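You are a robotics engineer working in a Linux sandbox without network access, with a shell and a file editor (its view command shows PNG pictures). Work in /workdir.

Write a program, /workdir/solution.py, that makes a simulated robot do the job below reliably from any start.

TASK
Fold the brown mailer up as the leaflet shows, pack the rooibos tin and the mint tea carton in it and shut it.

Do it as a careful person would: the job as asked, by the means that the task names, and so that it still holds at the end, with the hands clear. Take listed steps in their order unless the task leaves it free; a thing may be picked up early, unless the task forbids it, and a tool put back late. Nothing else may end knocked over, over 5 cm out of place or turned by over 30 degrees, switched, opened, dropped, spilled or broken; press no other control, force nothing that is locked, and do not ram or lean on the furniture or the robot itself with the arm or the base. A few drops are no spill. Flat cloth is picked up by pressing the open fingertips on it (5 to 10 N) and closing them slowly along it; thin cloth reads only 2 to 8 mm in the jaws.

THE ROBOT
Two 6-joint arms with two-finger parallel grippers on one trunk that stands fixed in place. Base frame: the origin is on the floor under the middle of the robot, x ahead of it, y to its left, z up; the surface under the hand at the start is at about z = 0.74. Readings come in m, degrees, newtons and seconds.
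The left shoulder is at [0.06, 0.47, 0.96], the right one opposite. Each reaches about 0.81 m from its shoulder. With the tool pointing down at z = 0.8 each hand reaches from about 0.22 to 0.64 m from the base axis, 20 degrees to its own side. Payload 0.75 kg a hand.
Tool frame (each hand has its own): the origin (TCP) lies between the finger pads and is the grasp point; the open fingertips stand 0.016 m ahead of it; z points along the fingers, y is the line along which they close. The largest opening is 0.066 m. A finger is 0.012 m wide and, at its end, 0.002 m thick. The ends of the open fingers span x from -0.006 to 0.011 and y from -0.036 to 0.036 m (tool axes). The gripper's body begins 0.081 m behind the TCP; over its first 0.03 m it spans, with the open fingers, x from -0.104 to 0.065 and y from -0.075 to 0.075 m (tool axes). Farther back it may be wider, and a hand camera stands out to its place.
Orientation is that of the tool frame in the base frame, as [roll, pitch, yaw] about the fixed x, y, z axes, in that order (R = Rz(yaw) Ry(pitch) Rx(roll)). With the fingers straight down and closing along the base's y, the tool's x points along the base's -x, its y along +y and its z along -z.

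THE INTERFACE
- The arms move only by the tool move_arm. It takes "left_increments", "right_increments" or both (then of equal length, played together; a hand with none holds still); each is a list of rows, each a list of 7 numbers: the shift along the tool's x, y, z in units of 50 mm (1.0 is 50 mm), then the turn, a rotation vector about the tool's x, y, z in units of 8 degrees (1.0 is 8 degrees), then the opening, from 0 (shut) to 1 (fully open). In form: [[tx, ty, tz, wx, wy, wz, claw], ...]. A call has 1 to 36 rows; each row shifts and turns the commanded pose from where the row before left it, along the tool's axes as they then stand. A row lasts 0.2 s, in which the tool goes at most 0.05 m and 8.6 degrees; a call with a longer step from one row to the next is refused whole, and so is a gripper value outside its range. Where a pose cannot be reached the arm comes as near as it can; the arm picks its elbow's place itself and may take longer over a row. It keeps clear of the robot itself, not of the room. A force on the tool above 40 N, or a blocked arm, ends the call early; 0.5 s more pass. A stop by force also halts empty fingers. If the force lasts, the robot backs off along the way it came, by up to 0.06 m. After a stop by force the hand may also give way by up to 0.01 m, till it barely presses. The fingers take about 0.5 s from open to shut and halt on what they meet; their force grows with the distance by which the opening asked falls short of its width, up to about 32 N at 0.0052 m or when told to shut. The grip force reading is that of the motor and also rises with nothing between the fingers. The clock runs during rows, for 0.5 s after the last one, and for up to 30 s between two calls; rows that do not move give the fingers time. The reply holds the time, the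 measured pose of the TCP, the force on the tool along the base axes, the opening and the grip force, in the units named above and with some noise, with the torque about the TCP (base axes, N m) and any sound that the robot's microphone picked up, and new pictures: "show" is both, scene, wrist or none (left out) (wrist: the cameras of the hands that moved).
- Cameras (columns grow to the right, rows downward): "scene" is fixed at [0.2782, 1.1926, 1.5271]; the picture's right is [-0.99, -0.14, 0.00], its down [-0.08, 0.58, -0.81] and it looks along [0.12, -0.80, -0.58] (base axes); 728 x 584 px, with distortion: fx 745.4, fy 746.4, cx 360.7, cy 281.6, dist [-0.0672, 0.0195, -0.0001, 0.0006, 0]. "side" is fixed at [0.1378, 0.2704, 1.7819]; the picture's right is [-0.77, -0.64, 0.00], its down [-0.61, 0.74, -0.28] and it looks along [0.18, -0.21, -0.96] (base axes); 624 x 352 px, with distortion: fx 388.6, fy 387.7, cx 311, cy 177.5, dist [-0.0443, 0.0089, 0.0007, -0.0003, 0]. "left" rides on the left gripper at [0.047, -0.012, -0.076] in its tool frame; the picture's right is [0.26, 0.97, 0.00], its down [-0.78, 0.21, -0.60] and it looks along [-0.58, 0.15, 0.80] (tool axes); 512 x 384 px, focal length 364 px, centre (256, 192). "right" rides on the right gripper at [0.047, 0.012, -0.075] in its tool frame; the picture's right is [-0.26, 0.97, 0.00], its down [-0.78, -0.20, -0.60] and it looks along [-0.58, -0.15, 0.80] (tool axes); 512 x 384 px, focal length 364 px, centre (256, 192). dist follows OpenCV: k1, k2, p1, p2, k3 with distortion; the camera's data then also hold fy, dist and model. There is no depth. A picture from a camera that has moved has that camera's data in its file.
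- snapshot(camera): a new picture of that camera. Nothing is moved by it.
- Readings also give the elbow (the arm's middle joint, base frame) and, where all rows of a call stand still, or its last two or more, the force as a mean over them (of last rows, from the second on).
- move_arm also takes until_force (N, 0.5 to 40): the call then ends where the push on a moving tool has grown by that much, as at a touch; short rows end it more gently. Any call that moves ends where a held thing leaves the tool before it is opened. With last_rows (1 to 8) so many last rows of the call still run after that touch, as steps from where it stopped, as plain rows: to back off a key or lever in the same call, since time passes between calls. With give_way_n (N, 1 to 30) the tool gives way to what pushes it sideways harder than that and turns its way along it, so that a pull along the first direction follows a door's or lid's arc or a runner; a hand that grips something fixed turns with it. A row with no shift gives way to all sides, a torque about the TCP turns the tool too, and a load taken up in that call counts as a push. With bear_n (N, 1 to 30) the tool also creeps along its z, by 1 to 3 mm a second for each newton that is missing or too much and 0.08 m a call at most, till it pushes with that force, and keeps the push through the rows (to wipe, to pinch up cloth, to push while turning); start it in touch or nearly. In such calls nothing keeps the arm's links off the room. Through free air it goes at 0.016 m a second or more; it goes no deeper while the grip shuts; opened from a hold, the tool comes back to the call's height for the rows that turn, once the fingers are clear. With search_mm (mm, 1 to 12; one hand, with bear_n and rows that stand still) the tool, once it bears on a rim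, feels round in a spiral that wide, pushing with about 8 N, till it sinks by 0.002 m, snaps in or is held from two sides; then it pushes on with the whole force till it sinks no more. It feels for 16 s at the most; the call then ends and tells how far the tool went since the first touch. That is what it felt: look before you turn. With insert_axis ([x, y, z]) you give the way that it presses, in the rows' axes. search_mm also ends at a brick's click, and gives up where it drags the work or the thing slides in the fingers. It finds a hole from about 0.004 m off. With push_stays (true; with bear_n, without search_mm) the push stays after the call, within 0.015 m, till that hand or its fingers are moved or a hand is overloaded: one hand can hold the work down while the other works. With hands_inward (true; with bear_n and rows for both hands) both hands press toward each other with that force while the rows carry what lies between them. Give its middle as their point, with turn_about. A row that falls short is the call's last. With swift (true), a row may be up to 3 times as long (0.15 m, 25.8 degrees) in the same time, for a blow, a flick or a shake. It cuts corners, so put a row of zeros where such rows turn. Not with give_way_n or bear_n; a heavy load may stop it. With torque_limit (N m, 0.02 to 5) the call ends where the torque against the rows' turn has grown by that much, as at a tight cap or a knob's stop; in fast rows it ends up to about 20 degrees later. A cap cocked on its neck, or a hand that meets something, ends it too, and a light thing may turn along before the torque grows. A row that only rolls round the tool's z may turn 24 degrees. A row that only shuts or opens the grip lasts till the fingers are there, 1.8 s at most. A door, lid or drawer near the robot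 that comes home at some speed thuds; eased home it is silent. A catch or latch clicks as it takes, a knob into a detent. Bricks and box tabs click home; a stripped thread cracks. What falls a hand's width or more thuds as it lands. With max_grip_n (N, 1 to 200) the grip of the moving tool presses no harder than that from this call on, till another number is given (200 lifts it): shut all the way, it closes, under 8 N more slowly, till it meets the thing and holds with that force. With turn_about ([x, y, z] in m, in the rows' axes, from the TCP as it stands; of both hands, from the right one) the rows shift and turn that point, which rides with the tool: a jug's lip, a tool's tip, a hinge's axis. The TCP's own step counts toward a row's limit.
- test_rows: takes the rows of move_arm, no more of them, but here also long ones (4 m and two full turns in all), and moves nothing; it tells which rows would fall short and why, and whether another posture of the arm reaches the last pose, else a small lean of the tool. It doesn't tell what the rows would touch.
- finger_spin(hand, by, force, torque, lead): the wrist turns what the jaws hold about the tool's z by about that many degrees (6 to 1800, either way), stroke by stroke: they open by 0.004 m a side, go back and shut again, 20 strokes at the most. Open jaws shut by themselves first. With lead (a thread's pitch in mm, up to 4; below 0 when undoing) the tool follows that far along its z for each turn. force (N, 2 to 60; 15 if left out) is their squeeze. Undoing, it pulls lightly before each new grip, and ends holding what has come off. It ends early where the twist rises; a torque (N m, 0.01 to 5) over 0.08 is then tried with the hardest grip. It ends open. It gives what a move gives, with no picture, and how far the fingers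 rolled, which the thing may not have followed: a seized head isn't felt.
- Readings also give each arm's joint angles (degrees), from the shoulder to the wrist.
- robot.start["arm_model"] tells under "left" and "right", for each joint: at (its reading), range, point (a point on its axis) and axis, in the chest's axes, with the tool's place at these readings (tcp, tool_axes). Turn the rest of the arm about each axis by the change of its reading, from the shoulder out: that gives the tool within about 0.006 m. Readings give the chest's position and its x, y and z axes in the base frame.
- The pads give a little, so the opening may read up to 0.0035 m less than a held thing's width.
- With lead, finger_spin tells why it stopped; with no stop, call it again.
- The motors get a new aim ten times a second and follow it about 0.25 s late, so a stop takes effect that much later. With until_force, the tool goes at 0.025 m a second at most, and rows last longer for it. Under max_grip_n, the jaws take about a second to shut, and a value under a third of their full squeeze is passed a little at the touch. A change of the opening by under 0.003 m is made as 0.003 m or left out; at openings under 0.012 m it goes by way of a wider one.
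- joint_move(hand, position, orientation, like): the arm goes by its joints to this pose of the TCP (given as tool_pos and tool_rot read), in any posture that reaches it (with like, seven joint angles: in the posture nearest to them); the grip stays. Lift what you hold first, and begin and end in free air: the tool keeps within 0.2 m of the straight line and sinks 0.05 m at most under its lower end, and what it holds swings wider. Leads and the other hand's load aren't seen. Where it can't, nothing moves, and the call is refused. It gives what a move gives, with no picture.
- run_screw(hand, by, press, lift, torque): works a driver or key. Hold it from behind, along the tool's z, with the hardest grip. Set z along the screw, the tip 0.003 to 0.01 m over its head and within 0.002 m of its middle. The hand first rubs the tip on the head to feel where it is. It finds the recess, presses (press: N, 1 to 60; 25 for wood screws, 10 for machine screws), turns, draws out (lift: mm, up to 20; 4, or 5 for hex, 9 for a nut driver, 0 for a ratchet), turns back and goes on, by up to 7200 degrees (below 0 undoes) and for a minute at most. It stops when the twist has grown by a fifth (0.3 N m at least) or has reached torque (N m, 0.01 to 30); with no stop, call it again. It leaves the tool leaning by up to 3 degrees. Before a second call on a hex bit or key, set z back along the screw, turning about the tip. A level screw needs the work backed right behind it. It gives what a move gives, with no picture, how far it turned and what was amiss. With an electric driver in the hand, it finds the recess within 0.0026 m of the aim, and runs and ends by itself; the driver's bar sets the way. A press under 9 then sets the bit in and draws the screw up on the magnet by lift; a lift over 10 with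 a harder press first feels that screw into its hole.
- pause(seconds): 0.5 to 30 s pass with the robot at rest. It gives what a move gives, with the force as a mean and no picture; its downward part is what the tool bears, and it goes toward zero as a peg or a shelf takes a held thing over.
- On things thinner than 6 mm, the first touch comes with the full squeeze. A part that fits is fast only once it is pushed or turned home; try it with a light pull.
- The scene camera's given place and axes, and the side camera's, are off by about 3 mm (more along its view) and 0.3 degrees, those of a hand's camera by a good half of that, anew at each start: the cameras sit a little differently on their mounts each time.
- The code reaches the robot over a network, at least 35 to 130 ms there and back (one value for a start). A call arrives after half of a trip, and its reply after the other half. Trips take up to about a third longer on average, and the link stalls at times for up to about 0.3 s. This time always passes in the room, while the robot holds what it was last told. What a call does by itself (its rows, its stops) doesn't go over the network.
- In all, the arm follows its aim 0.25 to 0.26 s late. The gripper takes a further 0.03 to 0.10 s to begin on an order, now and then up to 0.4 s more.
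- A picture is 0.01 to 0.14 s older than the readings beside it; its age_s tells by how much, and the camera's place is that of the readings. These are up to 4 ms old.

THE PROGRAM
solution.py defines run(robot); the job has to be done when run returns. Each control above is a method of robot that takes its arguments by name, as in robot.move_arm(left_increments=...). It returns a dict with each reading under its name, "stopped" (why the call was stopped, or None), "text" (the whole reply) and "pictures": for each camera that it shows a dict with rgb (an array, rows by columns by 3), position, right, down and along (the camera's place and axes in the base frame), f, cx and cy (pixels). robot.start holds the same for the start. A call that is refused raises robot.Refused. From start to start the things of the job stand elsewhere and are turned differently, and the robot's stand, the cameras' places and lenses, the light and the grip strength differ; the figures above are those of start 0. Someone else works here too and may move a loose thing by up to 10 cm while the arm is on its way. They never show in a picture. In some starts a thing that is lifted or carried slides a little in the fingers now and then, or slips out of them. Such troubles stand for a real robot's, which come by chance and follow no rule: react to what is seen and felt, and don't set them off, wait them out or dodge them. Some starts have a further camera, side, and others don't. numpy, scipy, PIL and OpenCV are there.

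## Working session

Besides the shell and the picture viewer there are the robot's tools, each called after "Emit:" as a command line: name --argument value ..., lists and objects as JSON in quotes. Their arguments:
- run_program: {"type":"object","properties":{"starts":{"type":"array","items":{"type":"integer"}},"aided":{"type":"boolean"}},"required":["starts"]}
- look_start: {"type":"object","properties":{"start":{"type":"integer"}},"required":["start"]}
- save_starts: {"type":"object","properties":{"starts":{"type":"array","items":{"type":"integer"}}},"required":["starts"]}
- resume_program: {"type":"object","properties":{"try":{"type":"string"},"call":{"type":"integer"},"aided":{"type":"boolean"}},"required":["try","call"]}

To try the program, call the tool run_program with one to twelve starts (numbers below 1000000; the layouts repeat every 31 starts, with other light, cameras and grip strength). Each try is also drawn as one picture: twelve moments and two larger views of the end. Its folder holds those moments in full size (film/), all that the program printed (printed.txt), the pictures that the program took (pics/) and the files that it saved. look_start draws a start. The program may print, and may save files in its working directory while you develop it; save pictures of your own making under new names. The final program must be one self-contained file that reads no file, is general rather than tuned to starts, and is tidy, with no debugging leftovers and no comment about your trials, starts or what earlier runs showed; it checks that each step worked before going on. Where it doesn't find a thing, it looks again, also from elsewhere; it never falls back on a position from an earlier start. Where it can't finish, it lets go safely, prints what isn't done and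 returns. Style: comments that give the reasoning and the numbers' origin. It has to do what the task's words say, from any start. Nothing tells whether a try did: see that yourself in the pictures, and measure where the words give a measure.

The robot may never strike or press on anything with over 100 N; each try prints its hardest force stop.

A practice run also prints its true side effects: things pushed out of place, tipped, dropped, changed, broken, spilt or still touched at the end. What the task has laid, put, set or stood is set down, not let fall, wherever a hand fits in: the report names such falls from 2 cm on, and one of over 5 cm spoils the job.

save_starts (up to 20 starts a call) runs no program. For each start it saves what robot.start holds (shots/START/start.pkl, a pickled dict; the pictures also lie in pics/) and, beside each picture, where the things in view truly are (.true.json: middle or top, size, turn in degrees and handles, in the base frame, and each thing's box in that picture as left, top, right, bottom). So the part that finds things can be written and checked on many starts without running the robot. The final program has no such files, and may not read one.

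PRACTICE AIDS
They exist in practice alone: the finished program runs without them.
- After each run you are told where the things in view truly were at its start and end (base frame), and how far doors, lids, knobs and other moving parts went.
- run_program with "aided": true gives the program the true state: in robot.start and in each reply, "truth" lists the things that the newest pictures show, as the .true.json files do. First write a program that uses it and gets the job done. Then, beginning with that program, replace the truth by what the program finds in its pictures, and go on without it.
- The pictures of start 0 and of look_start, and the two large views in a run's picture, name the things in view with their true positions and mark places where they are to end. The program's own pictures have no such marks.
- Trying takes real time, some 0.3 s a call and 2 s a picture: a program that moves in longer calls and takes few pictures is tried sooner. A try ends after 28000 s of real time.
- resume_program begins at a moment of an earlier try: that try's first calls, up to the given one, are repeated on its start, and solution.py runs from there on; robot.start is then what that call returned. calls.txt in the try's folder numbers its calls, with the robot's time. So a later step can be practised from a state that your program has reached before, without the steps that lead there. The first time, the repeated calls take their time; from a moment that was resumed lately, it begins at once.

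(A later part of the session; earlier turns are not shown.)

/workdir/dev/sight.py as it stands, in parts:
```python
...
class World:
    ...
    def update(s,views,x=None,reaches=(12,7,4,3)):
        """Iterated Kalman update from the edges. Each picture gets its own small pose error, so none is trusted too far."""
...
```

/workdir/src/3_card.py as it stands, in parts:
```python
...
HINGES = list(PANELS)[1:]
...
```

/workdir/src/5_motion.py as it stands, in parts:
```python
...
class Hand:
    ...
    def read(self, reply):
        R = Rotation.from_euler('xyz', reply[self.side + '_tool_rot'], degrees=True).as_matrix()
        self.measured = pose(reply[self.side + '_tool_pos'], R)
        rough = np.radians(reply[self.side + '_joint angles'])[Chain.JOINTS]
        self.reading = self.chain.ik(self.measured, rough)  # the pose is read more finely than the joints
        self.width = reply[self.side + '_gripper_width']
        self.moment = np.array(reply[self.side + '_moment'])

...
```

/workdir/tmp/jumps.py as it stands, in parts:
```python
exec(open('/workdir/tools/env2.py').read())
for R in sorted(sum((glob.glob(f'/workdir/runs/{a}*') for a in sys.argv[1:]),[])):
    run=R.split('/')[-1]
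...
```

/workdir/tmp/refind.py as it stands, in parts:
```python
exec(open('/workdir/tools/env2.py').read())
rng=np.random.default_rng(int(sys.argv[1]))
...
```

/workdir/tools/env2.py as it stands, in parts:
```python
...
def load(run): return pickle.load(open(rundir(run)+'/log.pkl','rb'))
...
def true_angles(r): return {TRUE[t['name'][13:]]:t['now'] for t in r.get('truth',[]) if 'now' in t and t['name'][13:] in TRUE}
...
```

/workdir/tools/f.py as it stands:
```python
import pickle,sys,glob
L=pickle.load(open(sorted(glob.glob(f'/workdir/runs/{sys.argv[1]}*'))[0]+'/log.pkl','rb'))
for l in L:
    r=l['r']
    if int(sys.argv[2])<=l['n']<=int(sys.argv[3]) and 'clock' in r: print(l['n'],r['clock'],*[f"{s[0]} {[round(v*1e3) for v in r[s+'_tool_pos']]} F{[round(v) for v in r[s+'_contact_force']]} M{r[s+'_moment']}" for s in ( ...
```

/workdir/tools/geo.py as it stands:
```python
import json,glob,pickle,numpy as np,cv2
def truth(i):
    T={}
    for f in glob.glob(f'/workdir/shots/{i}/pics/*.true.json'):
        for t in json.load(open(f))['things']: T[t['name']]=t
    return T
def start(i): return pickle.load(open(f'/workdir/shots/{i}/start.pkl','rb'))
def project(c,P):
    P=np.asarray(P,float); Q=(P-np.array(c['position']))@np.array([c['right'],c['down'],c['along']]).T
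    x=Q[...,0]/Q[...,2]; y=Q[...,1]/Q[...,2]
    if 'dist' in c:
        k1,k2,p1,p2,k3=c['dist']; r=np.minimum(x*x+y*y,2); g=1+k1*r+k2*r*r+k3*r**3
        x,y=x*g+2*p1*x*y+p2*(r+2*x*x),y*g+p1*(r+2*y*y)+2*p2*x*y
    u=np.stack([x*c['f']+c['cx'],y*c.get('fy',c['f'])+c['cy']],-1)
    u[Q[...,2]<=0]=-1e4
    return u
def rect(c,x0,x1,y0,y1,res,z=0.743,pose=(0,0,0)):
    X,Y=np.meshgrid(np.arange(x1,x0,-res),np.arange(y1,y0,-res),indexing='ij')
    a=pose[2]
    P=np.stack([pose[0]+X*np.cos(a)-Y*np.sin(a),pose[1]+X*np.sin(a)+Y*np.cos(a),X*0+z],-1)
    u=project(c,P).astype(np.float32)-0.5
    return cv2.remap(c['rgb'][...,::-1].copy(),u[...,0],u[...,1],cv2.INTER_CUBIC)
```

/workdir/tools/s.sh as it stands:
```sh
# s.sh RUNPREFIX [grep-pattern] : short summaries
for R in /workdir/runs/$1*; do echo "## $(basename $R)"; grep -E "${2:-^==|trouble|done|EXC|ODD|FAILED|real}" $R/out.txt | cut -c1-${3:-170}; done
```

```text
truly, parts that move: brown mailer left lid wing turns from 90 (shut) to 0 (open) degrees: 0 at the start, -18 to 172 on the way, 98.1 at the end; brown mailer left back ear turns from 90 (shut) to 0 (open) degrees: 0 at the start, -27.8 to 172 on the way, 89.5 at the end; brown mailer right front ear turns from 90 (shut) to 0 (open) degrees: -0 at the start, -42 to 172 on the way, 89.5 at the end; brown mailer right wall top turns from 90 (shut) to 0 (open) degrees: 0 at the start, -0.6 to 85.4 on the way, 79.8 at the end; brown mailer left wall top turns from 90 (shut) to 0 (open) degrees: 0 at the start, -0.2 to 98.8 on the way, 81.4 at the end; brown mailer left outer wall turns from 90 (shut) to 0 (open) degrees: -0 at the start, -0.1 to 90.6 on the way, 89.6 at the end; brown mailer right outer wall turns from 90 (shut) to 0 (open) degrees: -0 at the start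, -0.1 to 90.8 on the way, 89.6 at the end; brown mailer right inner wall turns from 90 (shut) to 0 (open) degrees: 0 at the start, 0 to 110.1 on the way, 99.4 at the end

start 111: the program ran to its end; ended at 912 s after 345 calls; force stops 0; side effects: none; picture: runs/088_start111/film.png
truly, at the start (base frame, m): brown mailer middle [0.304, -0.007, 0.741], turned -88.0 degrees; rooibos tin middle [0.378, 0.309, 0.749], turned -57.0 degrees; brown mailer inside top [0.308, -0.007, 0.743], turned -88.0 degrees; mint tea carton middle [0.396, -0.294, 0.749], turned 32.0 degrees; brown mailer left inner wall middle [0.296, 0.192, 0.741], turned to 0.0 degrees (shut 90.0, open 0.0); brown mailer left back ear middle [0.386, 0.117, 0.741], turned to 0.0 degrees (shut 90.0, open 0.0); brown mailer left wall top middle [0.298, 0.158, 0.741], turned to 0.0 degrees (shut 90.0, open 0.0); brown mailer left outer wall middle [0.299, 0.123, 0.741], turned to -0.0 degrees (shut 90.0, open 0.0); brown mailer left lid wing middle [0.475, 0.11, 0.741], turned to 0.0 degrees (shut 90.0, open 0.0); brown mailer right wall top middle [0.311, -0.172, 0.741], turned to 0.0 degrees (shut 90.0, open 0.0); brown mailer right outer wall middle [0.31, -0.137, 0.741], turned to -0.0 degrees (shut 90.0, open 0.0); brown mailer right inner wall middle [0.312, -0.206, 0.741], turned to 0.0 degrees (shut 90.0, open 0.0); brown mailer right back ear middle [0.396, -0.123, 0.741], turned to 0.0 degrees (shut 90.0, open 0.0); brown mailer left front ear middle [0.213, 0.11, 0.741], turned to -0.0 degrees (shut 90.0, open 0.0); brown mailer right front ear middle [0.223, -0.13, 0.741], turned to -0.0 degrees (shut 90.0, open 0.0); brown mailer back wall middle [0.392, -0.003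, 0.741], turned to -0.0 degrees (shut 90.0, open 0.0)
truly, at the end (base frame, m): brown mailer middle [0.376, -0.008, 0.741], turned -91.0 degrees; rooibos tin middle [0.376, 0.027, 0.752], turned 0.0 degrees; brown mailer inside top [0.38, -0.008, 0.743], turned -91.0 degrees; mint tea carton middle [0.38, -0.047, 0.752], turned -180.0 degrees; brown mailer right wall top middle [0.375, -0.103, 0.805], turned to 81.1 degrees (shut 90.0, open 0.0); brown mailer left wall top middle [0.377, 0.087, 0.805], turned to 81.3 degrees (shut 90.0, open 0.0); brown mailer right outer wall middle [0.375, -0.107, 0.773], turned to 89.6 degrees (shut 90.0, open 0.0); brown mailer right back ear middle [0.406, -0.104, 0.771], turned to 89.5 degrees (shut 90.0, open 0.0); brown mailer right inner wall middle [0.375, -0.099, 0.775], turned to 98.1 degrees (shut 90.0, open 0.0); brown mailer right front ear middle [0.343, -0.103, 0.772], turned to 89.5 degrees (shut 90.0, open 0.0); brown mailer left outer wall middle [0.377, 0.09, 0.773], turned to 89.6 degrees (shut 90.0, open 0.0); brown mailer right lid wing middle [0.377, -0.092, 0.779], turned to 98.2 degrees (shut 90.0, open 0.0); brown mailer left inner wall middle [0.377, 0.083, 0.775], turned to 98.0 degrees (shut 90.0, open 0.0); brown mailer left front ear middle [0.346, 0.087, 0.772], turned to 89.5 degrees (shut 90.0, open 0.0); brown mailer left back ear middle [0.408, 0.087, 0.771], turned to 89.5 degrees (shut 90.0, open 0.0); brown mailer left lid wing middle [0.378, 0.076, 0.779], turned to 98.0 degrees (shut 90.0, open 0.0)
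truly, parts that move: brown mailer left inner wall turns from 90 (shut) to 0 (open) degrees: 0 at the start, 0 to 107.5 on the way, 98 at the end; brown mailer left back ear turns from 90 (shut) to 0 (open) degrees: 0 at the start, -30.7 to 172 on the way, 89.5 at the end; brown mailer left wall top turns from 90 (shut) to 0 (open) degrees: 0 at the start, -0.1 to 98.5 on the way, 81.3 at the end; brown mailer left outer wall turns from 90 (shut) to 0 (open) degrees: -0 at the start, -0.1 to 90.6 on the way, 89.6 at the end; brown mailer left lid wing turns from 90 (shut) to 0 (open) degrees: 0 at the start, -17.1 to 172 on the way, 98 at the end; brown mailer right wall top turns from 90 (shut) to 0 (open) degrees: 0 at the start, -1 to 93.7 on the way, 81.1 at the end; brown mailer right outer wall turns from 90 (shut) to 0 (open) degrees: -0 at the start, -0 to 90.7 on the way, 89.6 at the end; brown mailer right inner wall turns from 90 (shut) to 0 (open) degrees: 0 at the start, -0.1 to 107 on the way, 98.1 at the end
```

```bash
cd /workdir; cp -r src keep/src_088; cat > tools/t.sh <<'EOF'
# t.sh RUNPREFIX : troubles only, with their stage
for R in /workdir/runs/$1*; do echo "## $(basename $R)"; awk '/^==/{s=$0; if(s ~ /from/){split(s,a," from"); if(a[1]==p) print "   again: " s; p=a[1]}} /^trouble|done|EXC|ODD|FAILED/{print "   [" substr(s,4,40) "] " $0}' $R/out.txt | cut -c1-${2:-190}; done
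EOF
sh tools/t.sh 088
```

```text
## 088_start100
   [raise the back wall from #26 t=31] trouble: the rooibos tin is no longer under the hand
   again: == raise the back wall from #39 t=52
   [roll the right wall in from #205 t=494] #256 roll_side<side_wall r 16 91 51 w15.3 ODD {'heard': 'click, click'}
   [roll the left wall in from #262 t=620] #285 roll_side<side_wall l 17 90 48 w11.3 | Linner=101 Ltop=80 ODD {'heard': 'click, click'}
   [shut the lid from #366 t=917] done: the mailer is folded, packed and shut
## 088_start101
   [roll the right wall in from #183 t=449] #225 roll_side<side_wall r 19 92 54 w10.7 | Rtop=80 Rinner=100 ODD {'heard': 'click, click'}
   [roll the left wall in from #231 t=557] #253 roll_side<side_wall l 19 91 48 w9.7 | Linner=100 ODD {'heard': 'click, click'}
   [shut the lid from #337 t=869] done: the mailer is folded, packed and shut
## 088_start102
   [roll the right wall in from #198 t=486] #241 roll_side<side_wall r 18 92 52 w10.3 ODD {'heard': 'click, click'}
   [roll the left wall in from #247 t=599] #269 roll_side<side_wall l 15 91 53 w9.6 ODD {'heard': 'click, click'}
   [shut the lid from #348 t=895] done: the mailer is folded, packed and shut
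## 088_start103
   [raise the front wall from #128 t=288] #132 push_front<front_wall l -14 86 64 w65.2 r 26 41 18 w66.0 | Lfear=-16 front=142 Rfear=-16 ODD {'stopped in row 19 (right hand)': 'the force on t
   [raise the front wall from #128 t=288] trouble: stopped in row 19 (right hand): the force on the tool passed its limit at 40 N (the readings are from after the stop); the commanded pose i
   again: == fold the right ears in from #197 t=469
   [roll the right wall in from #219 t=517] trouble: the tabs have not clicked
   again: == roll the right wall in from #273 t=647
   [roll the right wall in from #273 t=647] trouble: the tabs have not clicked
   again: == roll the right wall in from #291 t=698
   [roll the right wall in from #291 t=698] #294 roll_side<side_wall r 20 85 56 e 2 -7 11 w29.6 | Rinner=106 Rtop=32 ODD {'stopped in row 7 (right hand)': 'the held thing left the tool; the 
   [roll the right wall in from #291 t=698] trouble: the tabs have not clicked
   again: == roll the right wall in from #310 t=751
   [roll the right wall in from #310 t=751] trouble: the tabs have not clicked
   again: == roll the right wall in from #328 t=802
   [roll the right wall in from #328 t=802] trouble: the left hand has not got hold of the front wall (opening 6.0 mm)
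   [roll the right wall in from #328 t=802] not done, with all that follows it: roll the right wall in (it has not held after five tries)
## 088_start104
   [raise the back wall from #26 t=34] trouble: the mint tea carton is no longer under the hand
   again: == raise the back wall from #39 t=52
   [raise the front wall from #134 t=300] #138 push_front<front_wall l -11 86 63 w65.3 r 26 44 18 w65.8 | box(452 -6 -5) Lfear=-21 front=144 Rfear=-21 ODD {'stopped in row 20 (right hand)': 
   [raise the front wall from #134 t=300] trouble: stopped in row 20 (right hand): the force on the tool passed its limit at 40 N (the readings are from after the stop); the commanded pose i
   [roll the right wall in from #193 t=472] #217 roll_side<side_wall r 18 84 53 e 1 -7 8 w33.4 | Rinner=74 Router=90 Rfear=94 ODD {'stopped in row 10 (right hand)': 'the held thing left the 
   [roll the right wall in from #193 t=472] trouble: the tabs have not clicked
   again: == roll the right wall in from #238 t=591
   [roll the right wall in from #238 t=591] trouble: the tabs have not clicked
   again: == roll the right wall in from #273 t=693
   [roll the right wall in from #273 t=693] trouble: the outer wall has not stayed up
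   again: == roll the right wall in from #293 t=758
   [roll the right wall in from #293 t=758] trouble: the tabs have not clicked
   again: == roll the right wall in from #316 t=816
   [roll the right wall in from #316 t=816] trouble: the tabs have not clicked
   [roll the right wall in from #316 t=816] not done, with all that follows it: roll the right wall in (it has not held after five tries)
## 088_start105
   [raise the back wall from #26 t=33] trouble: the left hand has not got hold of the lid (opening 0.0 mm)
   again: == raise the back wall from #85 t=180
   [raise the back wall from #85 t=180]   look FAILED le+ri+sc mis 0.11 1s box(310 0 0) err(-1 -4 -1)
   [raise the back wall from #85 t=180]   look FAILED le+ri+sc mis 0.11 2s box(310 0 0) err(-1 -4 -1)
   [lift the front wall from #109 t=269] #115 drag<slide l 11 199 20 e -155 -0 -29 w29.5 r 9 201 19 e -140 2 -30 w30.0 | box(320 1 0) ODD {'stopped in row 3 (right hand)': 'the force on the 
   [lift the front wall from #109 t=269] trouble: stopped in row 3 (right hand): the force on the tool passed its limit at 40 N (the readings are from after the stop); the commanded pose is 
   again: == lift the front wall from #122 t=289
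   [roll the right wall in from #196 t=533] #220 pry<stand_side r -20 203 20 e -5 8 -0 w65.7 ODD {'stopped in row 6 (right hand)': 'the force on the tool passed its limit at 40 N (the readin
   [roll the right wall in from #196 t=533] trouble: stopped in row 6 (right hand): the force on the tool passed its limit at 40 N (the readings are from after the stop); the commanded pose 
   again: == roll the right wall in from #227 t=590
   [roll the right wall in from #227 t=590] #249 roll_side<side_wall r 17 91 49 w10.8 | Rinner=100 Rtop=80 ODD {'heard': 'click, click'}
   [roll the left wall in from #255 t=677] #279 roll_side<side_wall l 18 91 50 w12.3 | Ltop=84 Linner=96 ODD {'heard': 'click, click'}
   [shut the lid from #359 t=982] done: the mailer is folded, packed and shut
## 088_start106
   [raise the back wall from #26 t=33] trouble: the rooibos tin is no longer under the hand
   again: == raise the back wall from #39 t=51
   [raise the front wall from #141 t=312] #145 push_front<front_wall l -13 85 63 w65.1 r 25 43 20 w65.9 | box(451 2 -3) Lfear=-16 front=142 Rfear=-16 ODD {'stopped in row 19 (right hand)': '
   [raise the front wall from #141 t=312] trouble: stopped in row 19 (right hand): the force on the tool passed its limit at 40 N (the readings are from after the stop); the commanded pose i
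   [fold the right ears in from #197 t=450] #201 pinch<fold_ear r -50 101 46 e 7 10 -3 w0.0 | box(409 6 0) Rfear=96 front=66 ODD {'stopped in row 8 (left hand)': 'the force on the tool passe
   [fold the right ears in from #197 t=450] trouble: stopped in row 8 (left hand): the force on the tool passed its limit at 40 N (the readings are from after the stop); the commanded pose i
   again: == fold the right ears in from #208 t=485
   [roll the right wall in from #228 t=533] trouble: the tabs have not clicked
   again: == roll the right wall in from #277 t=655
   [roll the right wall in from #277 t=655] #280 roll_side<side_wall r 20 83 51 e 3 -9 6 w37.4 | Rinner=101 Rtop=34 Rfear=89 ODD {'stopped in row 3 (right hand)': 'the held thing left the to
   [roll the right wall in from #277 t=655] trouble: the tabs have not clicked
   again: == roll the right wall in from #296 t=709
   [roll the right wall in from #296 t=709] trouble: the tabs have not clicked
   again: == roll the right wall in from #314 t=762
   [roll the right wall in from #314 t=762] trouble: the tabs have not clicked
   again: == roll the right wall in from #332 t=814
   [roll the right wall in from #332 t=814] trouble: the tabs have not clicked
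   [roll the right wall in from #332 t=814] not done, with all that follows it: roll the right wall in (it has not held after five tries)
## 088_start107
   [roll the right wall in from #179 t=457] #219 roll_side<side_wall r 18 93 52 w9.5 | Rtop=80 Rinner=101 ODD {'heard': 'click, click'}
   [roll the left wall in from #225 t=564] #249 roll_side<side_wall l 18 92 50 w11.6 | Ltop=80 Linner=100 ODD {'heard': 'click, click'}
   [shut the lid from #331 t=867] done: the mailer is folded, packed and shut
## 088_start108
   [raise the back wall from #26 t=33] #35 carry<move l 79 431 55 e 1 -3 -0 w8.8 | rooi(517 255 0 -4) ODD {'stopped in row 9 (left hand)': 'the held thing left the tool; the commanded pose i
   [raise the back wall from #26 t=33] trouble: stopped in row 9 (left hand): the held thing left the tool; the commanded pose is now the measured one
   again: == raise the back wall from #42 t=60
   [raise the back wall from #42 t=60] trouble: the rooibos tin is no longer under the hand
   again: == raise the back wall from #59 t=82
   [roll the right wall in from #207 t=492] #241 roll_side<side_wall r 20 88 45 e 3 -3 -0 w32.0 | Rbear=89 Rinner=62 Router=88 Rtop=85 Rfear=89 back=87 ODD {'stopped in row 9 (right hand)': 
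   [roll the right wall in from #207 t=492] #249 roll_side<side_wall r 18 92 50 w9.8 | Rtop=80 Rinner=101 ODD {'heard': 'click, click'}
   [roll the left wall in from #255 t=603] trouble: the tabs have not clicked
   again: == roll the left wall in from #284 t=701
   [roll the left wall in from #284 t=701] #297 roll_side<side_wall l 17 90 47 w11.5 | Linner=101 Ltop=80 ODD {'heard': 'click, click'}
   [shut the lid from #378 t=960] done: the mailer is folded, packed and shut
## 088_start109
   [roll the right wall in from #171 t=442] #205 roll_side<side_wall r 19 85 49 e 2 -7 3 w34.4 | Rbear=90 Rinner=58 Router=88 Rtop=83 Rfear=90 back=87 ODD {'stopped in row 8 (right hand)': '
   [roll the right wall in from #171 t=442] #212 roll_side<side_wall r 17 91 50 w10.1 | Rinner=101 Rtop=80 ODD {'heard': 'click, click'}
   [roll the left wall in from #218 t=552] #240 roll_side<side_wall l 18 91 48 w9.9 ODD {'heard': 'click, click'}
   [shut the lid from #323 t=854] done: the mailer is folded, packed and shut
## 088_start110
   [lift the front wall from #114 t=223] #120 drag<slide l 16 198 21 e -143 -7 -29 w29.4 r 12 199 19 e -136 6 -30 w30.0 | box(331 -4 -1) ODD {'stopped in row 3 (right hand)': 'the force on t
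   [lift the front wall from #114 t=223] trouble: stopped in row 3 (right hand): the force on the tool passed its limit at 40 N (the readings are from after the stop); the commanded pose is 
   again: == lift the front wall from #127 t=242
   [lift the front wall from #127 t=242] #133 drag<slide l 7 201 21 e -141 -5 -29 w30.0 r 7 200 19 e -133 8 -30 w29.7 | box(340 -3 -1) ODD {'stopped in row 3 (right hand)': 'the force on the
   [lift the front wall from #127 t=242] trouble: stopped in row 3 (right hand): the force on the tool passed its limit at 40 N (the readings are from after the stop); the commanded pose is 
   again: == lift the front wall from #140 t=261
   [roll the right wall in from #234 t=523] #268 roll_side<side_wall r 15 87 46 e -3 -4 1 w32.4 | Rinner=61 Router=88 Rbear=90 Rtop=85 Rfear=90 back=87 ODD {'stopped in row 9 (right hand)': 
   [roll the right wall in from #234 t=523] #275 roll_side<side_wall r 17 92 48 w9.5 ODD {'heard': 'click, click'}
   [roll the left wall in from #281 t=630] #295 roll_side<side_wall l 20 85 53 e 2 -6 8 w33.2 | Ltop=99 Lbear=95 Linner=34 Louter=90 Lfear=95 ODD {'stopped in row 10 (left hand)': 'the held 
   [roll the left wall in from #281 t=630] #303 roll_side<side_wall l 18 93 52 w9.7 | Ltop=80 Linner=101 ODD {'heard': 'click, click'}
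   [pack the rooibos tin from #309 t=716] #316 carry<move l -83 286 73 w14.6 | rooi(284 296 0 130) ODD {'stopped in row 11 (left hand)': 'the held thing left the tool; the commanded pose is 
   [pack the rooibos tin from #309 t=716] trouble: stopped in row 11 (left hand): the held thing left the tool; the commanded pose is now the measured one
   again: == pack the rooibos tin from #323 t=740
   again: == fold the right wing in from #401 t=936
   again: == fold the right wing in from #411 t=970
   [shut the lid from #430 t=1034] done: the mailer is folded, packed and shut
## 088_start111
   [roll the right wall in from #189 t=474] #220 roll_side<side_wall r 17 90 50 e -1 -3 1 w9.9 | Rinner=101 Rtop=80 ODD {'heard': 'click, click'}
   [roll the left wall in from #226 t=573] #249 roll_side<side_wall l 17 91 49 w11.1 | Linner=100 Ltop=80 ODD {'heard': 'click, click'}
   [shut the lid from #330 t=878] done: the mailer is folded, packed and shut
```

```bash
cd /workdir && cat > tools/fronts.py <<'EOF'
exec(open('/workdir/tools/env2.py').read())
for R in sorted(sum((glob.glob(f'/workdir/runs/{a}*') for a in sys.argv[1:]),[])):
    run=R.split('/')[-1]; L=load(run); out=''; A={}
    for i,l in enumerate(L):
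        r=l['r']; A.update(true_angles(r))
        if 'front_wall' in l['tag'] and 'clock' in r and l['tag'].split('<')[0] in('push_front','front_wall'):
            out+=f" |{l['n']} {A.get('front',0):.0f} L{r['left_contact_force'][2]:.0f} R{[round(v) for v in r['right_contact_force']]}{'STOP' if r['stopped'] else ''}".replace(', ',' ')
            last=i
    if not out: continue
    k=[i for i,l in enumerate(L) if i>last and 'looks' in l][0]; A={}
    for l in L[:k+1]: A.update(true_angles(l['r']))
    print(run[4:].replace('start',''),out,'=> true %.1f est %.1f back %.1f/%.1f'%(A['front'],np.degrees(L[k+1]['x'][39+HINGES.index('front')]),A['back'],np.degrees(L[k+1]['x'][39+HINGES.index('back')])))
EOF
python3 tools/fronts.py 087 088
```

```text
11  |130 36 L-4 R[0 -3 18] |131 36 L5 R[0 -2 19] |132 36 L5 R[1 -1 20] |133 148 L14 R[2 2 15] |134 149 L12 R[3 1 15] |135 150 L13 R[2 2 14] |136 89 L-5 R[2 0 15] |137 89 L-5 R[10 3 -3] => true 89.3 est 89.6 back 82.7/82.5
13  |125 36 L1 R[4 3 21] |126 36 L5 R[3 3 22] |127 36 L5 R[4 2 22] |128 148 L16 R[5 5 18] |129 149 L13 R[4 3 19] |130 149 L12 R[5 5 19] |131 89 L-4 R[4 5 20] |132 89 L-4 R[12 4 -4] => true 89.1 est 89.0 back 81.3/81.9
15  |132 36 L1 R[15 16 21] |133 36 L4 R[10 11 22] |134 36 L4 R[10 10 22] |135 148 L16 R[5 3 17] |136 149 L14 R[4 3 17] |137 150 L12 R[3 2 17] |138 90 L-5 R[3 1 17] |139 90 L-5 R[9 4 -3] => true 89.5 est 90.5 back 82.6/82.6
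16  |110 36 L2 R[12 14 22] |111 36 L5 R[8 10 23] |112 36 L5 R[9 10 22] |113 147 L15 R[0 -1 17] |114 148 L14 R[1 0 17] |115 148 L12 R[-3 -4 17] |116 88 L-5 R[-2 -4 19] |117 88 L-4 R[12 4 -3] => true 88.3 est 89.5 back 79.5/79.9
17  |125 35 L2 R[13 15 21] |126 35 L4 R[3 2 20] |127 35 L5 R[2 3 19] |128 147 L13 R[1 0 16] |129 148 L13 R[2 1 16] |130 148 L12 R[2 0 15] |131 88 L-4 R[1 -1 16] |132 88 L-5 R[10 4 -3] => true 88.2 est 89.0 back 82.7/82.6
19  |110 35 L2 R[-5 -4 21] |111 35 L5 R[1 0 24] |112 35 L4 R[0 1 24] |113 145 L15 R[6 7 19] |114 146 L14 R[4 4 18] |115 147 L13 R[4 3 19] |116 88 L-6 R[2 2 20] |117 88 L-4 R[12 4 -4] => true 87.6 est 88.4 back 80.7/81.3
20  |120 37 L2 R[10 10 18] |121 37 L4 R[8 8 20] |122 37 L5 R[7 7 20] |123 147 L14 R[7 6 17] |124 148 L13 R[4 4 18] |125 148 L12 R[4 2 17] |126 89 L-4 R[2 2 18] |127 88 L-4 R[12 4 -3] => true 88.5 est 89.5 back 83.3/83.3
22  |110 34 L2 R[8 10 21] |111 34 L5 R[5 7 20] |112 34 L4 R[6 8 21] |113 147 L14 R[1 1 16] |114 147 L14 R[1 1 17] |115 148 L13 R[2 1 17] |116 88 L-5 R[2 1 18] |117 88 L-4 R[10 5 -3] => true 88.1 est 89.1 back 81.8/81.4
24  |117 35 L2 R[13 16 24] |118 35 L5 R[3 4 22] |119 35 L4 R[3 4 23] |120 146 L14 R[-3 -4 17] |121 147 L13 R[-2 -2 19] |122 147 L13 R[-1 -1 18] |123 88 L-4 R[-1 -2 19] |124 88 L-3 R[11 5 -3] => true 87.9 est 88.1 back 83.5/83.6
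25  |110 36 L2 R[10 10 18] |111 36 L5 R[7 6 20] |112 36 L4 R[6 6 19] |113 146 L14 R[4 4 15] |114 147 L13 R[3 2 15] |115 147 L14 R[2 2 15] |116 88 L-4 R[2 0 16] |117 88 L-4 R[11 4 -3] => true 87.8 est 88.6 back 80.5/80.6
27  |164 35 L3 R[3 1 23] |165 35 L5 R[3 2 23] |166 35 L5 R[3 2 22] |167 147 L16 R[-6 -8 18] |168 148 L15 R[-3 -4 19] |169 148 L14 R[-1 -4 19] |170 88 L-4 R[-1 -4 19] |171 88 L-5 R[10 4 -4] => true 88.5 est 89.2 back 81.1/80.7
100  |146 36 L2 R[8 9 21] |147 36 L5 R[7 7 20] |148 36 L5 R[6 6 21] |149 147 L14 R[-4 -6 16] |150 148 L14 R[-2 -4 16] |151 148 L14 R[-1 -2 17] |152 88 L-4 R[-2 -2 16] |153 88 L-4 R[11 5 -3] => true 88.3 est 88.6 back 82.1/82.1
101  |122 38 L0 R[7 7 19] |123 38 L5 R[1 0 20] |124 38 L4 R[0 0 20] |125 146 L14 R[-5 -8 16] |126 147 L13 R[-4 -6 18] |127 147 L12 R[-3 -4 18] |128 88 L-5 R[-2 -5 18] |129 88 L-4 R[11 5 -4] => true 87.7 est 88.2 back 80.8/80.6
102  |139 34 L-4 R[15 17 19] |140 34 L4 R[9 13 19] |141 34 L4 R[10 13 21] |142 147 L16 R[0 -3 15] |143 148 L14 R[0 -1 15] |144 149 L13 R[1 0 16] |145 89 L-4 R[0 -1 15] |146 89 L-5 R[10 5 -3] => true 88.8 est 89.5 back 80.7/81.0
103  |129 36 L2 R[7 8 21] |130 36 L4 R[5 6 21] |131 36 L5 R[4 6 22] |132 142 L3 R[-5 -6 2]STOP => true 78.0 est 78.5 back 80.7/80.3
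104  |135 37 L1 R[16 17 19] |136 37 L5 R[10 12 20] |137 37 L5 R[10 10 20] |138 144 L4 R[1 1 1]STOP => true 79.2 est 82.4 back 79.6/75.7
105  |147 34 L2 R[13 14 25] |148 34 L5 R[9 9 24] |149 34 L4 R[8 9 25] |150 146 L17 R[4 3 20] |151 147 L15 R[3 3 19] |152 147 L14 R[2 1 19] |153 88 L-4 R[1 -1 20] |154 88 L-5 R[11 4 -3] => true 87.9 est 89.0 back 80.5/80.7
106  |142 36 L1 R[11 13 23] |143 36 L5 R[11 11 23] |144 36 L5 R[10 11 24] |145 142 L3 R[-1 -1 4]STOP => true 78.0 est 80.0 back 79.7/76.9
107  |122 37 L1 R[11 15 20] |123 37 L5 R[8 11 22] |124 37 L5 R[8 10 22] |125 144 L14 R[7 9 18] |126 145 L12 R[-1 -1 16] |127 146 L11 R[0 -1 18] |128 87 L-5 R[0 -2 17] |129 87 L-4 R[13 4 -4] => true 86.8 est 87.0 back 82.3/82.4
108  |148 33 L-3 R[9 11 26] |149 33 L4 R[8 8 26] |150 33 L5 R[7 10 25] |151 147 L14 R[-3 -7 18] |152 148 L14 R[-3 -3 20] |153 148 L13 R[-1 -4 20] |154 88 L-5 R[-2 -3 21] |155 88 L-5 R[10 4 -4] => true 88.4 est 89.8 back 81.1/80.7
109  |112 34 L2 R[10 13 24] |113 34 L4 R[6 7 23] |114 34 L4 R[5 7 24] |115 146 L15 R[-5 -5 19] |116 147 L14 R[-3 -2 19] |117 147 L14 R[-1 -1 20] |118 88 L-4 R[-1 -1 20] |119 88 L-4 R[8 4 -4] => true 88.0 est 89.1 back 81.1/80.8
110  |175 37 L2 R[11 12 22] |176 37 L4 R[8 8 22] |177 37 L5 R[8 8 22] |178 148 L16 R[4 3 17] |179 150 L13 R[3 2 17] |180 150 L12 R[2 3 17] |181 90 L-5 R[2 2 17] |182 90 L-4 R[11 2 -4] => true 89.7 est 90.2 back 82.1/81.9
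111  |129 34 L-4 R[11 12 20] |130 34 L4 R[9 9 21] |131 34 L4 R[9 8 22] |132 148 L14 R[-2 -6 16] |133 149 L12 R[-2 -4 18] |134 149 L12 R[0 -3 18] |135 89 L-4 R[-1 -3 18] |136 89 L-5 R[11 4 -5] => true 89.0 est 89.9 back 82.2/81.7
```

```bash
cd /workdir && cat tools/build.py dev/hook.py; python3 tools/dry2.py "[10]" v 2>&1 | grep -i "push_front\|front_wall" | cut -c1-200
```

```text
# build.py [final] [resume=RUN:CALL] [spy=func:rows,...] [until=text] [extra=file]
import sys,glob,pickle,base64
A=dict((a.split('=',1)+[''])[:2] for a in sys.argv[1:])
src=''.join(open(f).read() for f in sorted(glob.glob('/workdir/src/[1-8]_*.py')))
if 'final' not in A:
    st=arm=None
    if 'resume' in A:
        run,n=A['resume'].split(':'); R=sorted(glob.glob(f'/workdir/runs/{run}*'))[0]
        st=base64.b64encode([l for l in pickle.load(open(R+'/log.pkl','rb')) if l['n']==int(n)][0]['state']).decode()
        arm=pickle.load(open(f"/workdir/shots/{int(R.split('start')[1].split('_')[0])%31}/start.pkl",'rb'))['arm_model']
    spy={k:int(v) for k,v in (x.split(':') for x in A.get('spy','').split(',') if x)}
    if 'tries' in A: src=src.replace('            for _ in range(5):\n                if not done():','            for _ in range(%s):\n                if not done():'%A['tries'])
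    if 'extra' in A: src+='\n'+open(A['extra']).read()
    src+=open('/workdir/dev/hook.py').read()+f"STATE={st!r}\nARM={arm!r}\nSPY={spy!r}\nUNTIL={A.get('until')!r}\n"
compile(src,'solution.py','exec'); open('/workdir/solution.py','w').write(src)


# ===== development hook =====
import sys, pickle, inspect, traceback, time, base64, zlib
DEV=dict(n=0,log=[],last={},what='')
_TRUE={'front wall':'front','back wall':'back','lid':'lid','lid flap':'tuck','tuck flap':'tuck'}
for _s in SIDES: _TRUE.update({f'{_s} front ear':_s+' front ear',f'{_s} back ear':_s+' back ear',f'{_s} lid wing':_s+' wing',f'{_s} outer wall':_s+' outer',f'{_s} wall top':_s+' top',f'{_s} inner wall':_s+' inner'})
def _short(h): return h.replace('left ','L').replace('right ','R').replace('ront ','').replace('ack ','')
def _tag(): return [f.function for f in inspect.stack(0)[2:9] if f.function not in ('run','_run','attempt','<lambda>','<module>','<genexpr>','<listcomp>','call','_call','_one','snap','_attempt','_look') and not f.function.startswith('_')][:2]
def _truth(r):
    T={t['name']:t for t in r.get('truth',[])}; m=T.get('brown mailer')
    return (None if m is None else (m['centre'][0]*1e3,m['centre'][1]*1e3,m['yaw']+90,m['tilt'])),{_TRUE[k[13:]]:t['now'] for k,t in T.items() if k[13:] in _TRUE and 'now' in t},T
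def _changes(r):
    m,A,T=_truth(r); out=''; L=DEV['last']
    for n in GOODS:
        if n in T:
            p=(T[n]['centre'][0]*1e3,T[n]['centre'][1]*1e3,T[n]['centre'][2]*1e3-749,T[n]['yaw'])
            if n not in L or max(abs(np.subtract(p,L[n])))>3: out+=f' {n[:4]}(%.0f %.0f %.0f %.0f)'%p; L[n]=p
    if m and ('m' not in L or max(abs(np.subtract(m,L['m'])))>1.6): out+=' box(%.0f %.0f %.0f)'%m[:3]+(f' TILT{m[3]:.0f}' if m[3]>1 else ''); L['m']=m
    for h,a in A.items():
        if abs(a-L.get(h,0))>2: out+=f' {_short(h)}={a:.0f}'; L[h]=a
    return out
_call0=Bot.call
def _one(s,control,tag,kw):
    r=_call0(s,control,**kw); DEV['n']+=1
    if control!='snapshot':
        for h in s.hands: h.read(r)
    lean=dict(r); lean['pictures']={k:{a:b for a,b in p.items() if a!='rgb'} for k,p in r.get('pictures',{}).items()}
    DEV['log'].append(dict(n=DEV['n'],tag=tag,r=lean,control=control,x=s.world.x.copy(),kw={k:v for k,v in kw.items() if 'incr' not in k})); return r
def _call(s,control,**kw):
    tag='<'.join(_tag()); rows={k:v for k,v in kw.items() if 'incr' in k}; spy=[k for f,k in SPY.items() if f in tag]
    n=len(next(iter(rows.values()))) if rows else 1; k=spy[0] if spy and rows else 36; heard=''
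    for i in range(0,n,k):
        r=_one(s,control,tag,{**kw,**{a:v[i:i+k] for a,v in rows.items()},**({'show':'both'} if spy and rows else {})}); heard+=r.get('heard','')+' '; line=''
        for h in s.hands:
            if h.side+'_increments' in rows:
                e=h.now[:3,3]-h.from_base(h.true_pose(h.q))[:3,3]; line+=f' {h.side[0]} '+' '.join('%.0f'%v for v in h.now[:3,3]*1e3)+(' e '+' '.join('%.0f'%v for v in e*1e3) if .003<abs(e).max() and n<36 and i+k>=n else '')+f' w{h.width*1e3:.1f}'
            F=r.get(h.side+'_contact_force',[0])
            if np.linalg.norm(F)>(22 if spy else 29): line+=f' {h.side[0].upper()}F(%.0f %.0f %.0f)'%tuple(F)
        odd={a:v for a,v in r.items() if not a.startswith(('left_','right_','chest')) and a not in ('clock','text','pictures','truth','stopped','taken','stops so far') and 'allow a turn' not in a}
        c=_changes(r)
        if line or c or odd: print(f"#{DEV['n']} {tag}{line}"+(' |'+c if c else '')+(f' ODD {odd}'[:230] if odd else ''))
        if r.get('stopped'):
            if i: r['stopped']=re.sub(r'row (\d+)',lambda m:f'row {int(m.group(1))+i}',r['stopped'])
            break
    r['heard']=heard; return r
Bot.call=_call
_wlook=World.look
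def _look(s,views,hinges=(),rounds=8,guesses=()):
    before=(s.x.copy(),s.P.copy()); t=time.process_time(); ok=_wlook(s,views,hinges,rounds,guesses); m,A={},{}
    for l in DEV['log'][-len(views):]: a,b,_=_truth(l['r']); m=a or m; A.update(b)
    p=s.x[s.MAILER]*[1e3,1e3,57.3]
    if ok and 'survey' in _tag() and s.mismatch(views,s.x)<.03 and len(DEV['log'])<21: pass
    else: print(f"  look {'ok' if ok else 'FAILED'} {'+'.join(v.name[:2] for v in views)} mis {s.mismatch(views,s.x):.2f} {time.process_time()-t:.0f}s box(%.0f %.0f %.0f)"%tuple(p)+(' err(%.0f %.0f %.0f)'%tuple(p-m[:3]) if m else ''),*[f'{_short(h)}={s.angle(h):.0f}'+(f'/{A[h]:.0f}' if h in A else '') for h in HINGES if h in hinges or abs(s.angle(h)-A.get(h,s.angle(h)))>5])
    if DEV['log']: DEV['log'][-1].setdefault('looks',[]).append(dict(clear=np.packbits(s.clear),before=before,after=s.x.copy(),hinges=list(hinges),rounds=rounds,guesses=guesses,ok=ok,views=[(v.name,v.q,v.width,v.n) for v in views],tints=dict(DEV['bot'].tints)))
    return ok
World.look=_look
_view0=Bot.view
def _view(s,name,picture): v=_view0(s,name,picture); v.n=DEV['n']; return v
Bot.view=_view
_HAND=('commanded','q','force','way','opening')
def _state(b): return dict(n=DEV['n'],what=DEV['what'],x=b.world.x.copy(),P=b.world.P.copy(),maps=(b.world.bare,b.world.clear),bot={k:v for k,v in b.__dict__.items() if k not in ('robot','world','hands','left','right','views','things')},hands=[{k:getattr(h,k) for k in _HAND} for h in b.hands],things=[{k:(v.side if k=='hand' and v else v) for k,v in t.__dict__.items() if k!='bot'} for t in b.things])
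_attempt0=attempt
def attempt(bot,step,expected):
    print(f"== {DEV['what']} from #{DEV['n']} t={max([l['r'].get('clock',0) for l in DEV['log'][-6:]]+[0]):.0f}")
    if DEV['log']: DEV['log'][-1]['state']=zlib.compress(pickle.dumps(_state(bot)))
    _attempt0(bot,step,expected); sys.stdout.flush()
_stages0=stages
def stages(bot):
    DEV['bot']=bot; skip=None
    if STATE:
        S=pickle.loads(zlib.decompress(base64.b64decode(STATE))); DEV['n']=S['n']; skip=S['what']; bot.world.x,bot.world.P=S['x'],S['P']; bot.__dict__.update(S['bot']); bot.world.bare,bot.world.clear=S.get('maps') or (S['bot']['bare'],S['bot']['clear'])
        for h,d in zip(bot.hands,S['hands']): h.__dict__.update(d)
        for t,d in zip(bot.things,S['things']): t.__dict__.update(d); t.hand=d['hand'] and bot.hands[SIDES.index(d['hand'])]
    for stage in _stages0(bot):
        if skip and stage[0]!=skip: continue
        skip=None; DEV['what']=stage[0]
        if UNTIL and UNTIL in stage[0]:
            if DEV['log']: DEV['log'][-1]['state']=zlib.compress(pickle.dumps(_state(bot)))
            print(f"== stop before {stage[0]} at #{DEV['n']}"); return
        yield stage
_run0=run
def run(robot):
    old=sys.stdout; sys.stdout=open('out.txt','w'); t=time.time()
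    if STATE: robot.start.setdefault('arm_model',ARM); robot.start.setdefault('pictures',{})
    try: _run0(robot)
    except Exception as e: print('EXC',repr(e)[:200],[f'{f.name}:{f.lineno}' for f in traceback.extract_tb(e.__traceback__)][1:8])
    finally:
        print('real',time.strftime('%H:%M:%S',time.gmtime(t)),round(time.time()-t)); pickle.dump(DEV['log'],open('log.pkl','wb')); sys.stdout.close(); sys.stdout=old
plate 36 table 27 j5     push_front:256/lift_front:272 l 24 q 69 20 115 -75 50 -148 |q5| 38 jump 4 room 27 clr 21 card 57
plate 136 table 86 j1     push_front:256/lift_front:272 r 9 q 50 57 55 -4 65 -127 |q5| 65 jump 0 room 13 clr 21 card 16
plate 135 table 86 j1     push_front:257/lift_front:272 r 28 q 19 22 103 31 50 -90 |q5| 50 jump 7 room 13 clr 53 card 14
plate 140 table 70 j1     front_wall:280 r 32 q 51 57 58 -18 55 -118 |q5| 50 jump 7 room 13 clr 70 card 7
plate 18 table 37 j1     front_wall:281 l 37 q 70 39 105 -81 49 -137 |q5| 49 jump 4 room 31 clr 18 card 13
plate 44 table 37 j1     push_front:256/front_wall:282 l 117 q 63 16 118 -80 39 -140 |q5| 30 jump 7 room 31 clr 21 card -5
plate 143 table 70 j1     push_front:256/front_wall:282 r 17 q 51 57 58 -18 55 -118 |q5| 55 jump 0 room 13 clr 21 card 7
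plate 140 table 70 j1     push_front:257/front_wall:282 r 27 q 19 22 103 31 50 -90 |q5| 50 jump 7 room 13 clr 61 card 7
```

```bash
cd /workdir && python3 tools/build.py resume=088_start103:128 spy=push_front:3 until="left ears" tries=1
```

```text
(no output)
```

Emit:
resume_program --try "runs/088_start103" --call 128 --aided true

```text
start 103: the program ran to its end; ended at 370 s after 56 calls; force stops 0; side effects: none; picture: runs/089_start103/film.png
truly, at the start (base frame, m): brown mailer middle [0.374, -0.092, 0.741], turned -69.0 degrees; rooibos tin middle [0.345, 0.251, 0.749], turned -3.0 degrees; brown mailer inside top [0.378, -0.09, 0.743], turned -69.0 degrees; mint tea carton middle [0.341, -0.385, 0.749], turned 109.0 degrees; brown mailer left wall top middle [0.314, 0.062, 0.741], turned to 0.0 degrees (shut 90.0, open 0.0); brown mailer left inner wall middle [0.302, 0.094, 0.741], turned to 0.0 degrees (shut 90.0, open 0.0); brown mailer left outer wall middle [0.327, 0.03, 0.741], turned to -0.0 degrees (shut 90.0, open 0.0); brown mailer left back ear middle [0.411, 0.052, 0.741], turned to 0.0 degrees (shut 90.0, open 0.0); brown mailer left front ear middle [0.25, -0.011, 0.741], turned to -0.0 degrees (shut 90.0, open 0.0); brown mailer left lid wing middle [0.497, 0.075, 0.741], turned to 0.0 degrees (shut 90.0, open 0.0); brown mailer back wall middle [0.456, -0.06, 0.741], turned to -0.0 degrees (shut 90.0, open 0.0); brown mailer front wall middle [0.292, -0.123, 0.741], turned to 0.0 degrees (shut 90.0, open 0.0); brown mailer lid middle [0.537, -0.028, 0.741], turned to -0.0 degrees (shut 90.0, open 0.0); brown mailer right front ear middle [0.337, -0.235, 0.741], turned to -0.0 degrees (shut 90.0, open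 0.0); brown mailer right outer wall middle [0.421, -0.213, 0.741], turned to -0.0 degrees (shut 90.0, open 0.0); brown mailer right wall top middle [0.434, -0.245, 0.741], turned to 0.0 degrees (shut 90.0, open 0.0)
truly, at the end (base frame, m): brown mailer middle [0.453, -0.001, 0.741], turned -93.0 degrees; rooibos tin middle [0.257, 0.285, 0.749], turned 0.0 degrees; brown mailer inside top [0.457, -0.001, 0.743], turned -93.0 degrees; mint tea carton middle [0.348, -0.397, 0.749], turned 180.0 degrees; brown mailer left inner wall middle [0.463, 0.198, 0.742], turned to 0.0 degrees (shut 90.0, open 0.0); brown mailer right inner wall middle [0.443, -0.2, 0.742], turned to 0.0 degrees (shut 90.0, open 0.0); brown mailer left wall top middle [0.461, 0.164, 0.742], turned to -0.0 degrees (shut 90.0, open 0.0); brown mailer right wall top middle [0.445, -0.165, 0.742], turned to -0.1 degrees (shut 90.0, open 0.0); brown mailer right lid wing middle [0.52, -0.114, 0.859], turned to 0.2 degrees (shut 90.0, open 0.0); brown mailer left lid wing middle [0.53, 0.106, 0.859], turned to 2.2 degrees (shut 90.0, open 0.0); brown mailer left front ear middle [0.393, 0.121, 0.772], turned to -21.1 degrees (shut 90.0, open 0.0); brown mailer right back ear middle [0.512, -0.123, 0.771], turned to -11.2 degrees (shut 90.0, open 0.0); brown mailer right outer wall middle [0.447, -0.13, 0.742], turned to 0.1 degrees (shut 90.0, open 0.0); brown mailer left outer wall middle [0.46, 0.129, 0.742], turned to 0.0 degrees (shut 90.0, open 0.0); brown mailer right front ear middle [0.382, -0.115, 0.772], turned to -21.1 degrees (shut 90.0, open 0.0); brown mailer left back ear middle [0.525, 0.115, 0.771], turned to -11.6 degrees (shut 90.0, open 0.0)
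truly, parts that move: brown mailer left wall top turns from 90 (shut) to 0 (open) degrees: 0 at the start, -0.1 to 0.4 on the way, -0 at the end; brown mailer left inner wall turns from 90 (shut) to 0 (open) degrees: 0 at the start, 0 to 0.1 on the way, 0 at the end; brown mailer left outer wall turns from 90 (shut) to 0 (open) degrees: -0 at the start, -0.1 to 0.5 on the way, 0 at the end; brown mailer left back ear turns from 90 (shut) to 0 (open) degrees: 0 at the start, -27.8 to 0.1 on the way, -11.6 at the end; brown mailer left front ear turns from 90 (shut) to 0 (open) degrees: -0 at the start, -41.4 to 1.2 on the way, -21.1 at the end; brown mailer left lid wing turns from 90 (shut) to 0 (open) degrees: 0 at the start, -17.9 to 22.8 on the way, 2.2 at the end; brown mailer back wall turns from 90 (shut) to 0 (open) degrees: -0 at the start, -0.1 to 148.2 on the way, 82.1 at the end; brown mailer front wall turns from 90 (shut) to 0 (open) degrees: 0 at the start, 0 to 150.1 on the way, 89.7 at the end
```

```bash
cd /workdir && head -14 runs/089_start103/out.txt | cut -c1-200; python3 tools/f.py 089 129 142; python3 tools/f.py 088_start103 129 133; for s in 103 104 106; do grep -A3 "push_front<front_wall" runs/088_start$s/out.txt | cut -c1-330| head -3; done
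```

```text
== raise the front wall from #128 t=0
#129 front_wall r 26 41 17 w66.0 RF(15 16 22) | rooi(257 285 0 0) mint(348 -397 0 180) box(452 1 -2) back=82 Rbear=-11 front=36 Lwing=2
#130 front_wall l -102 72 52 w66.0
#131 front_wall l -95 72 52 w66.0
#132 push_front<front_wall l -88 72 67 w66.0 r 26 41 17 w66.0 RF(8 10 22) | front=41
#133 push_front<front_wall l -74 76 79 w66.0 r 25 41 17 w66.0 RF(9 10 23) | front=62 Lbear=-12
#134 push_front<front_wall l -55 81 83 w66.0 r 25 41 17 w66.0 RF(9 9 22) | front=85
#135 push_front<front_wall l -33 87 79 w66.0 r 25 41 17 w66.0 RF(8 10 22) | front=111
#136 push_front<front_wall l -18 87 68 w65.6 r 25 41 17 w66.0 | front=135
#137 push_front<front_wall l -12 86 63 w64.8 LF(-15 12 18) r 26 42 17 w66.0 | Lfear=-18 front=144 Rfear=-18
#138 push_front<front_wall l -11 86 61 w64.8 r 26 42 17 w66.0 | Lfear=-28 front=147 Rfear=-28
#139 push_front<front_wall l -11 86 61 w64.8 r 26 42 17 w66.0
#140 push_front<front_wall l -11 86 61 w64.8 r 26 42 17 w66.0 | Lfear=-30 Rfear=-30
#141 push_front<front_wall l -11 86 61 w64.8 r 26 42 17 w66.0
129 295.4 l [450, 250, 860] F[-2, 1, 2] M[0.03, 0.12, -0.03] r [479, -47, 757] F[15, 16, 22] M[0.1, 0.06, -0.02] 
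130 303.3 l [355, 79, 793] F[-4, 7, 4] M[0.04, -0.13, 0.19] r [479, -48, 757] F[10, 10, 22] M[0.02, -0.06, -0.07] 
131 304.1 l [362, 78, 793] F[-4, 8, 5] M[0.03, -0.05, 0.21] r [479, -48, 757] F[10, 11, 23] M[0.01, -0.04, -0.03] 
132 305.4 l [369, 78, 808] F[-2, 0, -8] M[0.1, -0.19, 0.09] r [479, -48, 757] F[8, 10, 22] M[0.04, -0.09, -0.06] 
133 306.6 l [383, 82, 819] F[1, -11, -9] M[0.09, -0.05, 0.19] r [479, -48, 757] F[9, 10, 23] M[0.03, -0.08, -0.06] 
134 307.9 l [402, 86, 823] F[0, -10, -9] M[0.05, 0.03, 0.16] r [479, -48, 757] F[9, 9, 22] M[-0.01, -0.04, -0.08] 
135 309.1 l [424, 91, 819] F[-10, 6, 5] M[0.04, 0.01, 0.17] r [479, -48, 757] F[8, 10, 22] M[-0.02, -0.07, -0.11] 
136 310.4 l [439, 90, 809] F[-9, 6, 9] M[0.0, -0.04, 0.1] r [478, -48, 757] F[3, 2, 15] M[0.14, -0.11, -0.05] 
137 311.6 l [444, 89, 803] F[-15, 12, 18] M[0.13, 0.34, 0.06] r [479, -48, 757] F[4, 4, 16] M[0.23, -0.19, -0.04] 
138 312.8 l [446, 89, 801] F[-11, 10, 16] M[0.11, 0.19, 0.06] r [479, -48, 757] F[3, 3, 17] M[0.33, -0.18, -0.08] 
139 314.0 l [446, 89, 801] F[-11, 10, 15] M[0.13, 0.18, 0.03] r [479, -48, 757] F[3, 4, 17] M[0.25, -0.17, -0.08] 
140 315.2 l [446, 89, 801] F[-10, 9, 15] M[0.14, 0.21, -0.02] r [479, -48, 757] F[4, 4, 17] M[0.23, -0.17, -0.05] 
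141 316.4 l [446, 89, 801] F[-10, 8, 15] M[0.14, 0.16, 0.08] r [479, -48, 757] F[3, 3, 17] M[0.22, -0.17, -0.08] 
142 317.7 l [446, 89, 801] F[-10, 8, 14] M[0.13, 0.15, 0.01] r [479, -48, 757] F[3, 2, 17] M[0.25, -0.17, -0.09] 
129 297.1 l [450, 250, 860] F[-3, 1, 2] M[0.08, 0.09, -0.04] r [479, -47, 757] F[7, 8, 21] M[0.3, -0.18, 0.08] 
130 304.9 l [355, 79, 792] F[-3, 8, 4] M[0.03, -0.13, 0.23] r [478, -47, 757] F[5, 6, 21] M[0.44, -0.25, 0.1] 
131 305.7 l [362, 78, 793] F[-4, 8, 5] M[0.05, -0.12, 0.22] r [478, -47, 757] F[4, 6, 22] M[0.5, -0.23, 0.1] 
132 310.1 l [443, 89, 805] F[0, 0, 3] M[-0.06, 0.32, -0.22] r [479, -48, 758] F[-5, -6, 2] M[0.42, -0.05, 0.08] stopped in row 19 (right hand): the force on the tool passed
133 311.3 l [442, 89, 805] F[1, 0, 0] M[-0.04, 0.22, -0.21] r [479, -48, 758] F[-1, -2, -2] M[0.02, -0.09, 0.01] 
#132 push_front<front_wall l -14 86 64 w65.2 r 26 41 18 w66.0 | Lfear=-16 front=142 Rfear=-16 ODD {'stopped in row 19 (right hand)': 'the force on the tool passed its limit at 40 N (the readings are from after the stop); the commanded pose is now the measured one'}
trouble: stopped in row 19 (right hand): the force on the tool passed its limit at 40 N (the readings are from after the stop); the commanded pose is now the measured one
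#133 withdraw l -14 86 65 w65.6 r 26 41 18 w66.0 | box(453 -1 -3) Lfear=-11 Rfear=-11
#138 push_front<front_wall l -11 86 63 w65.3 r 26 44 18 w65.8 | box(452 -6 -5) Lfear=-21 front=144 Rfear=-21 ODD {'stopped in row 20 (right hand)': 'the force on the tool passed its limit at 40 N (the readings are from after the stop); the commanded pose is now the measured one'}
trouble: stopped in row 20 (right hand): the force on the tool passed its limit at 40 N (the readings are from after the stop); the commanded pose is now the measured one
#139 withdraw l -11 86 64 w65.4 r 26 43 18 w66.0 | Lfear=-15 Rfear=-15
#145 push_front<front_wall l -13 85 63 w65.1 r 25 43 20 w65.9 | box(451 2 -3) Lfear=-16 front=142 Rfear=-16 ODD {'stopped in row 19 (right hand)': 'the force on the tool passed its limit at 40 N (the readings are from after the stop); the commanded pose is now the measured one'}
trouble: stopped in row 19 (right hand): the force on the tool passed its limit at 40 N (the readings are from after the stop); the commanded pose is now the measured one
#146 withdraw l -13 85 64 w65.5 r 25 42 20 w65.9 | Lfear=-12 Rfear=-12
```

```bash
cd /workdir && python3 tools/build.py resume=088_start103:128 spy=push_front:18 until="left ears" tries=1
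```

```text
(no output)
```

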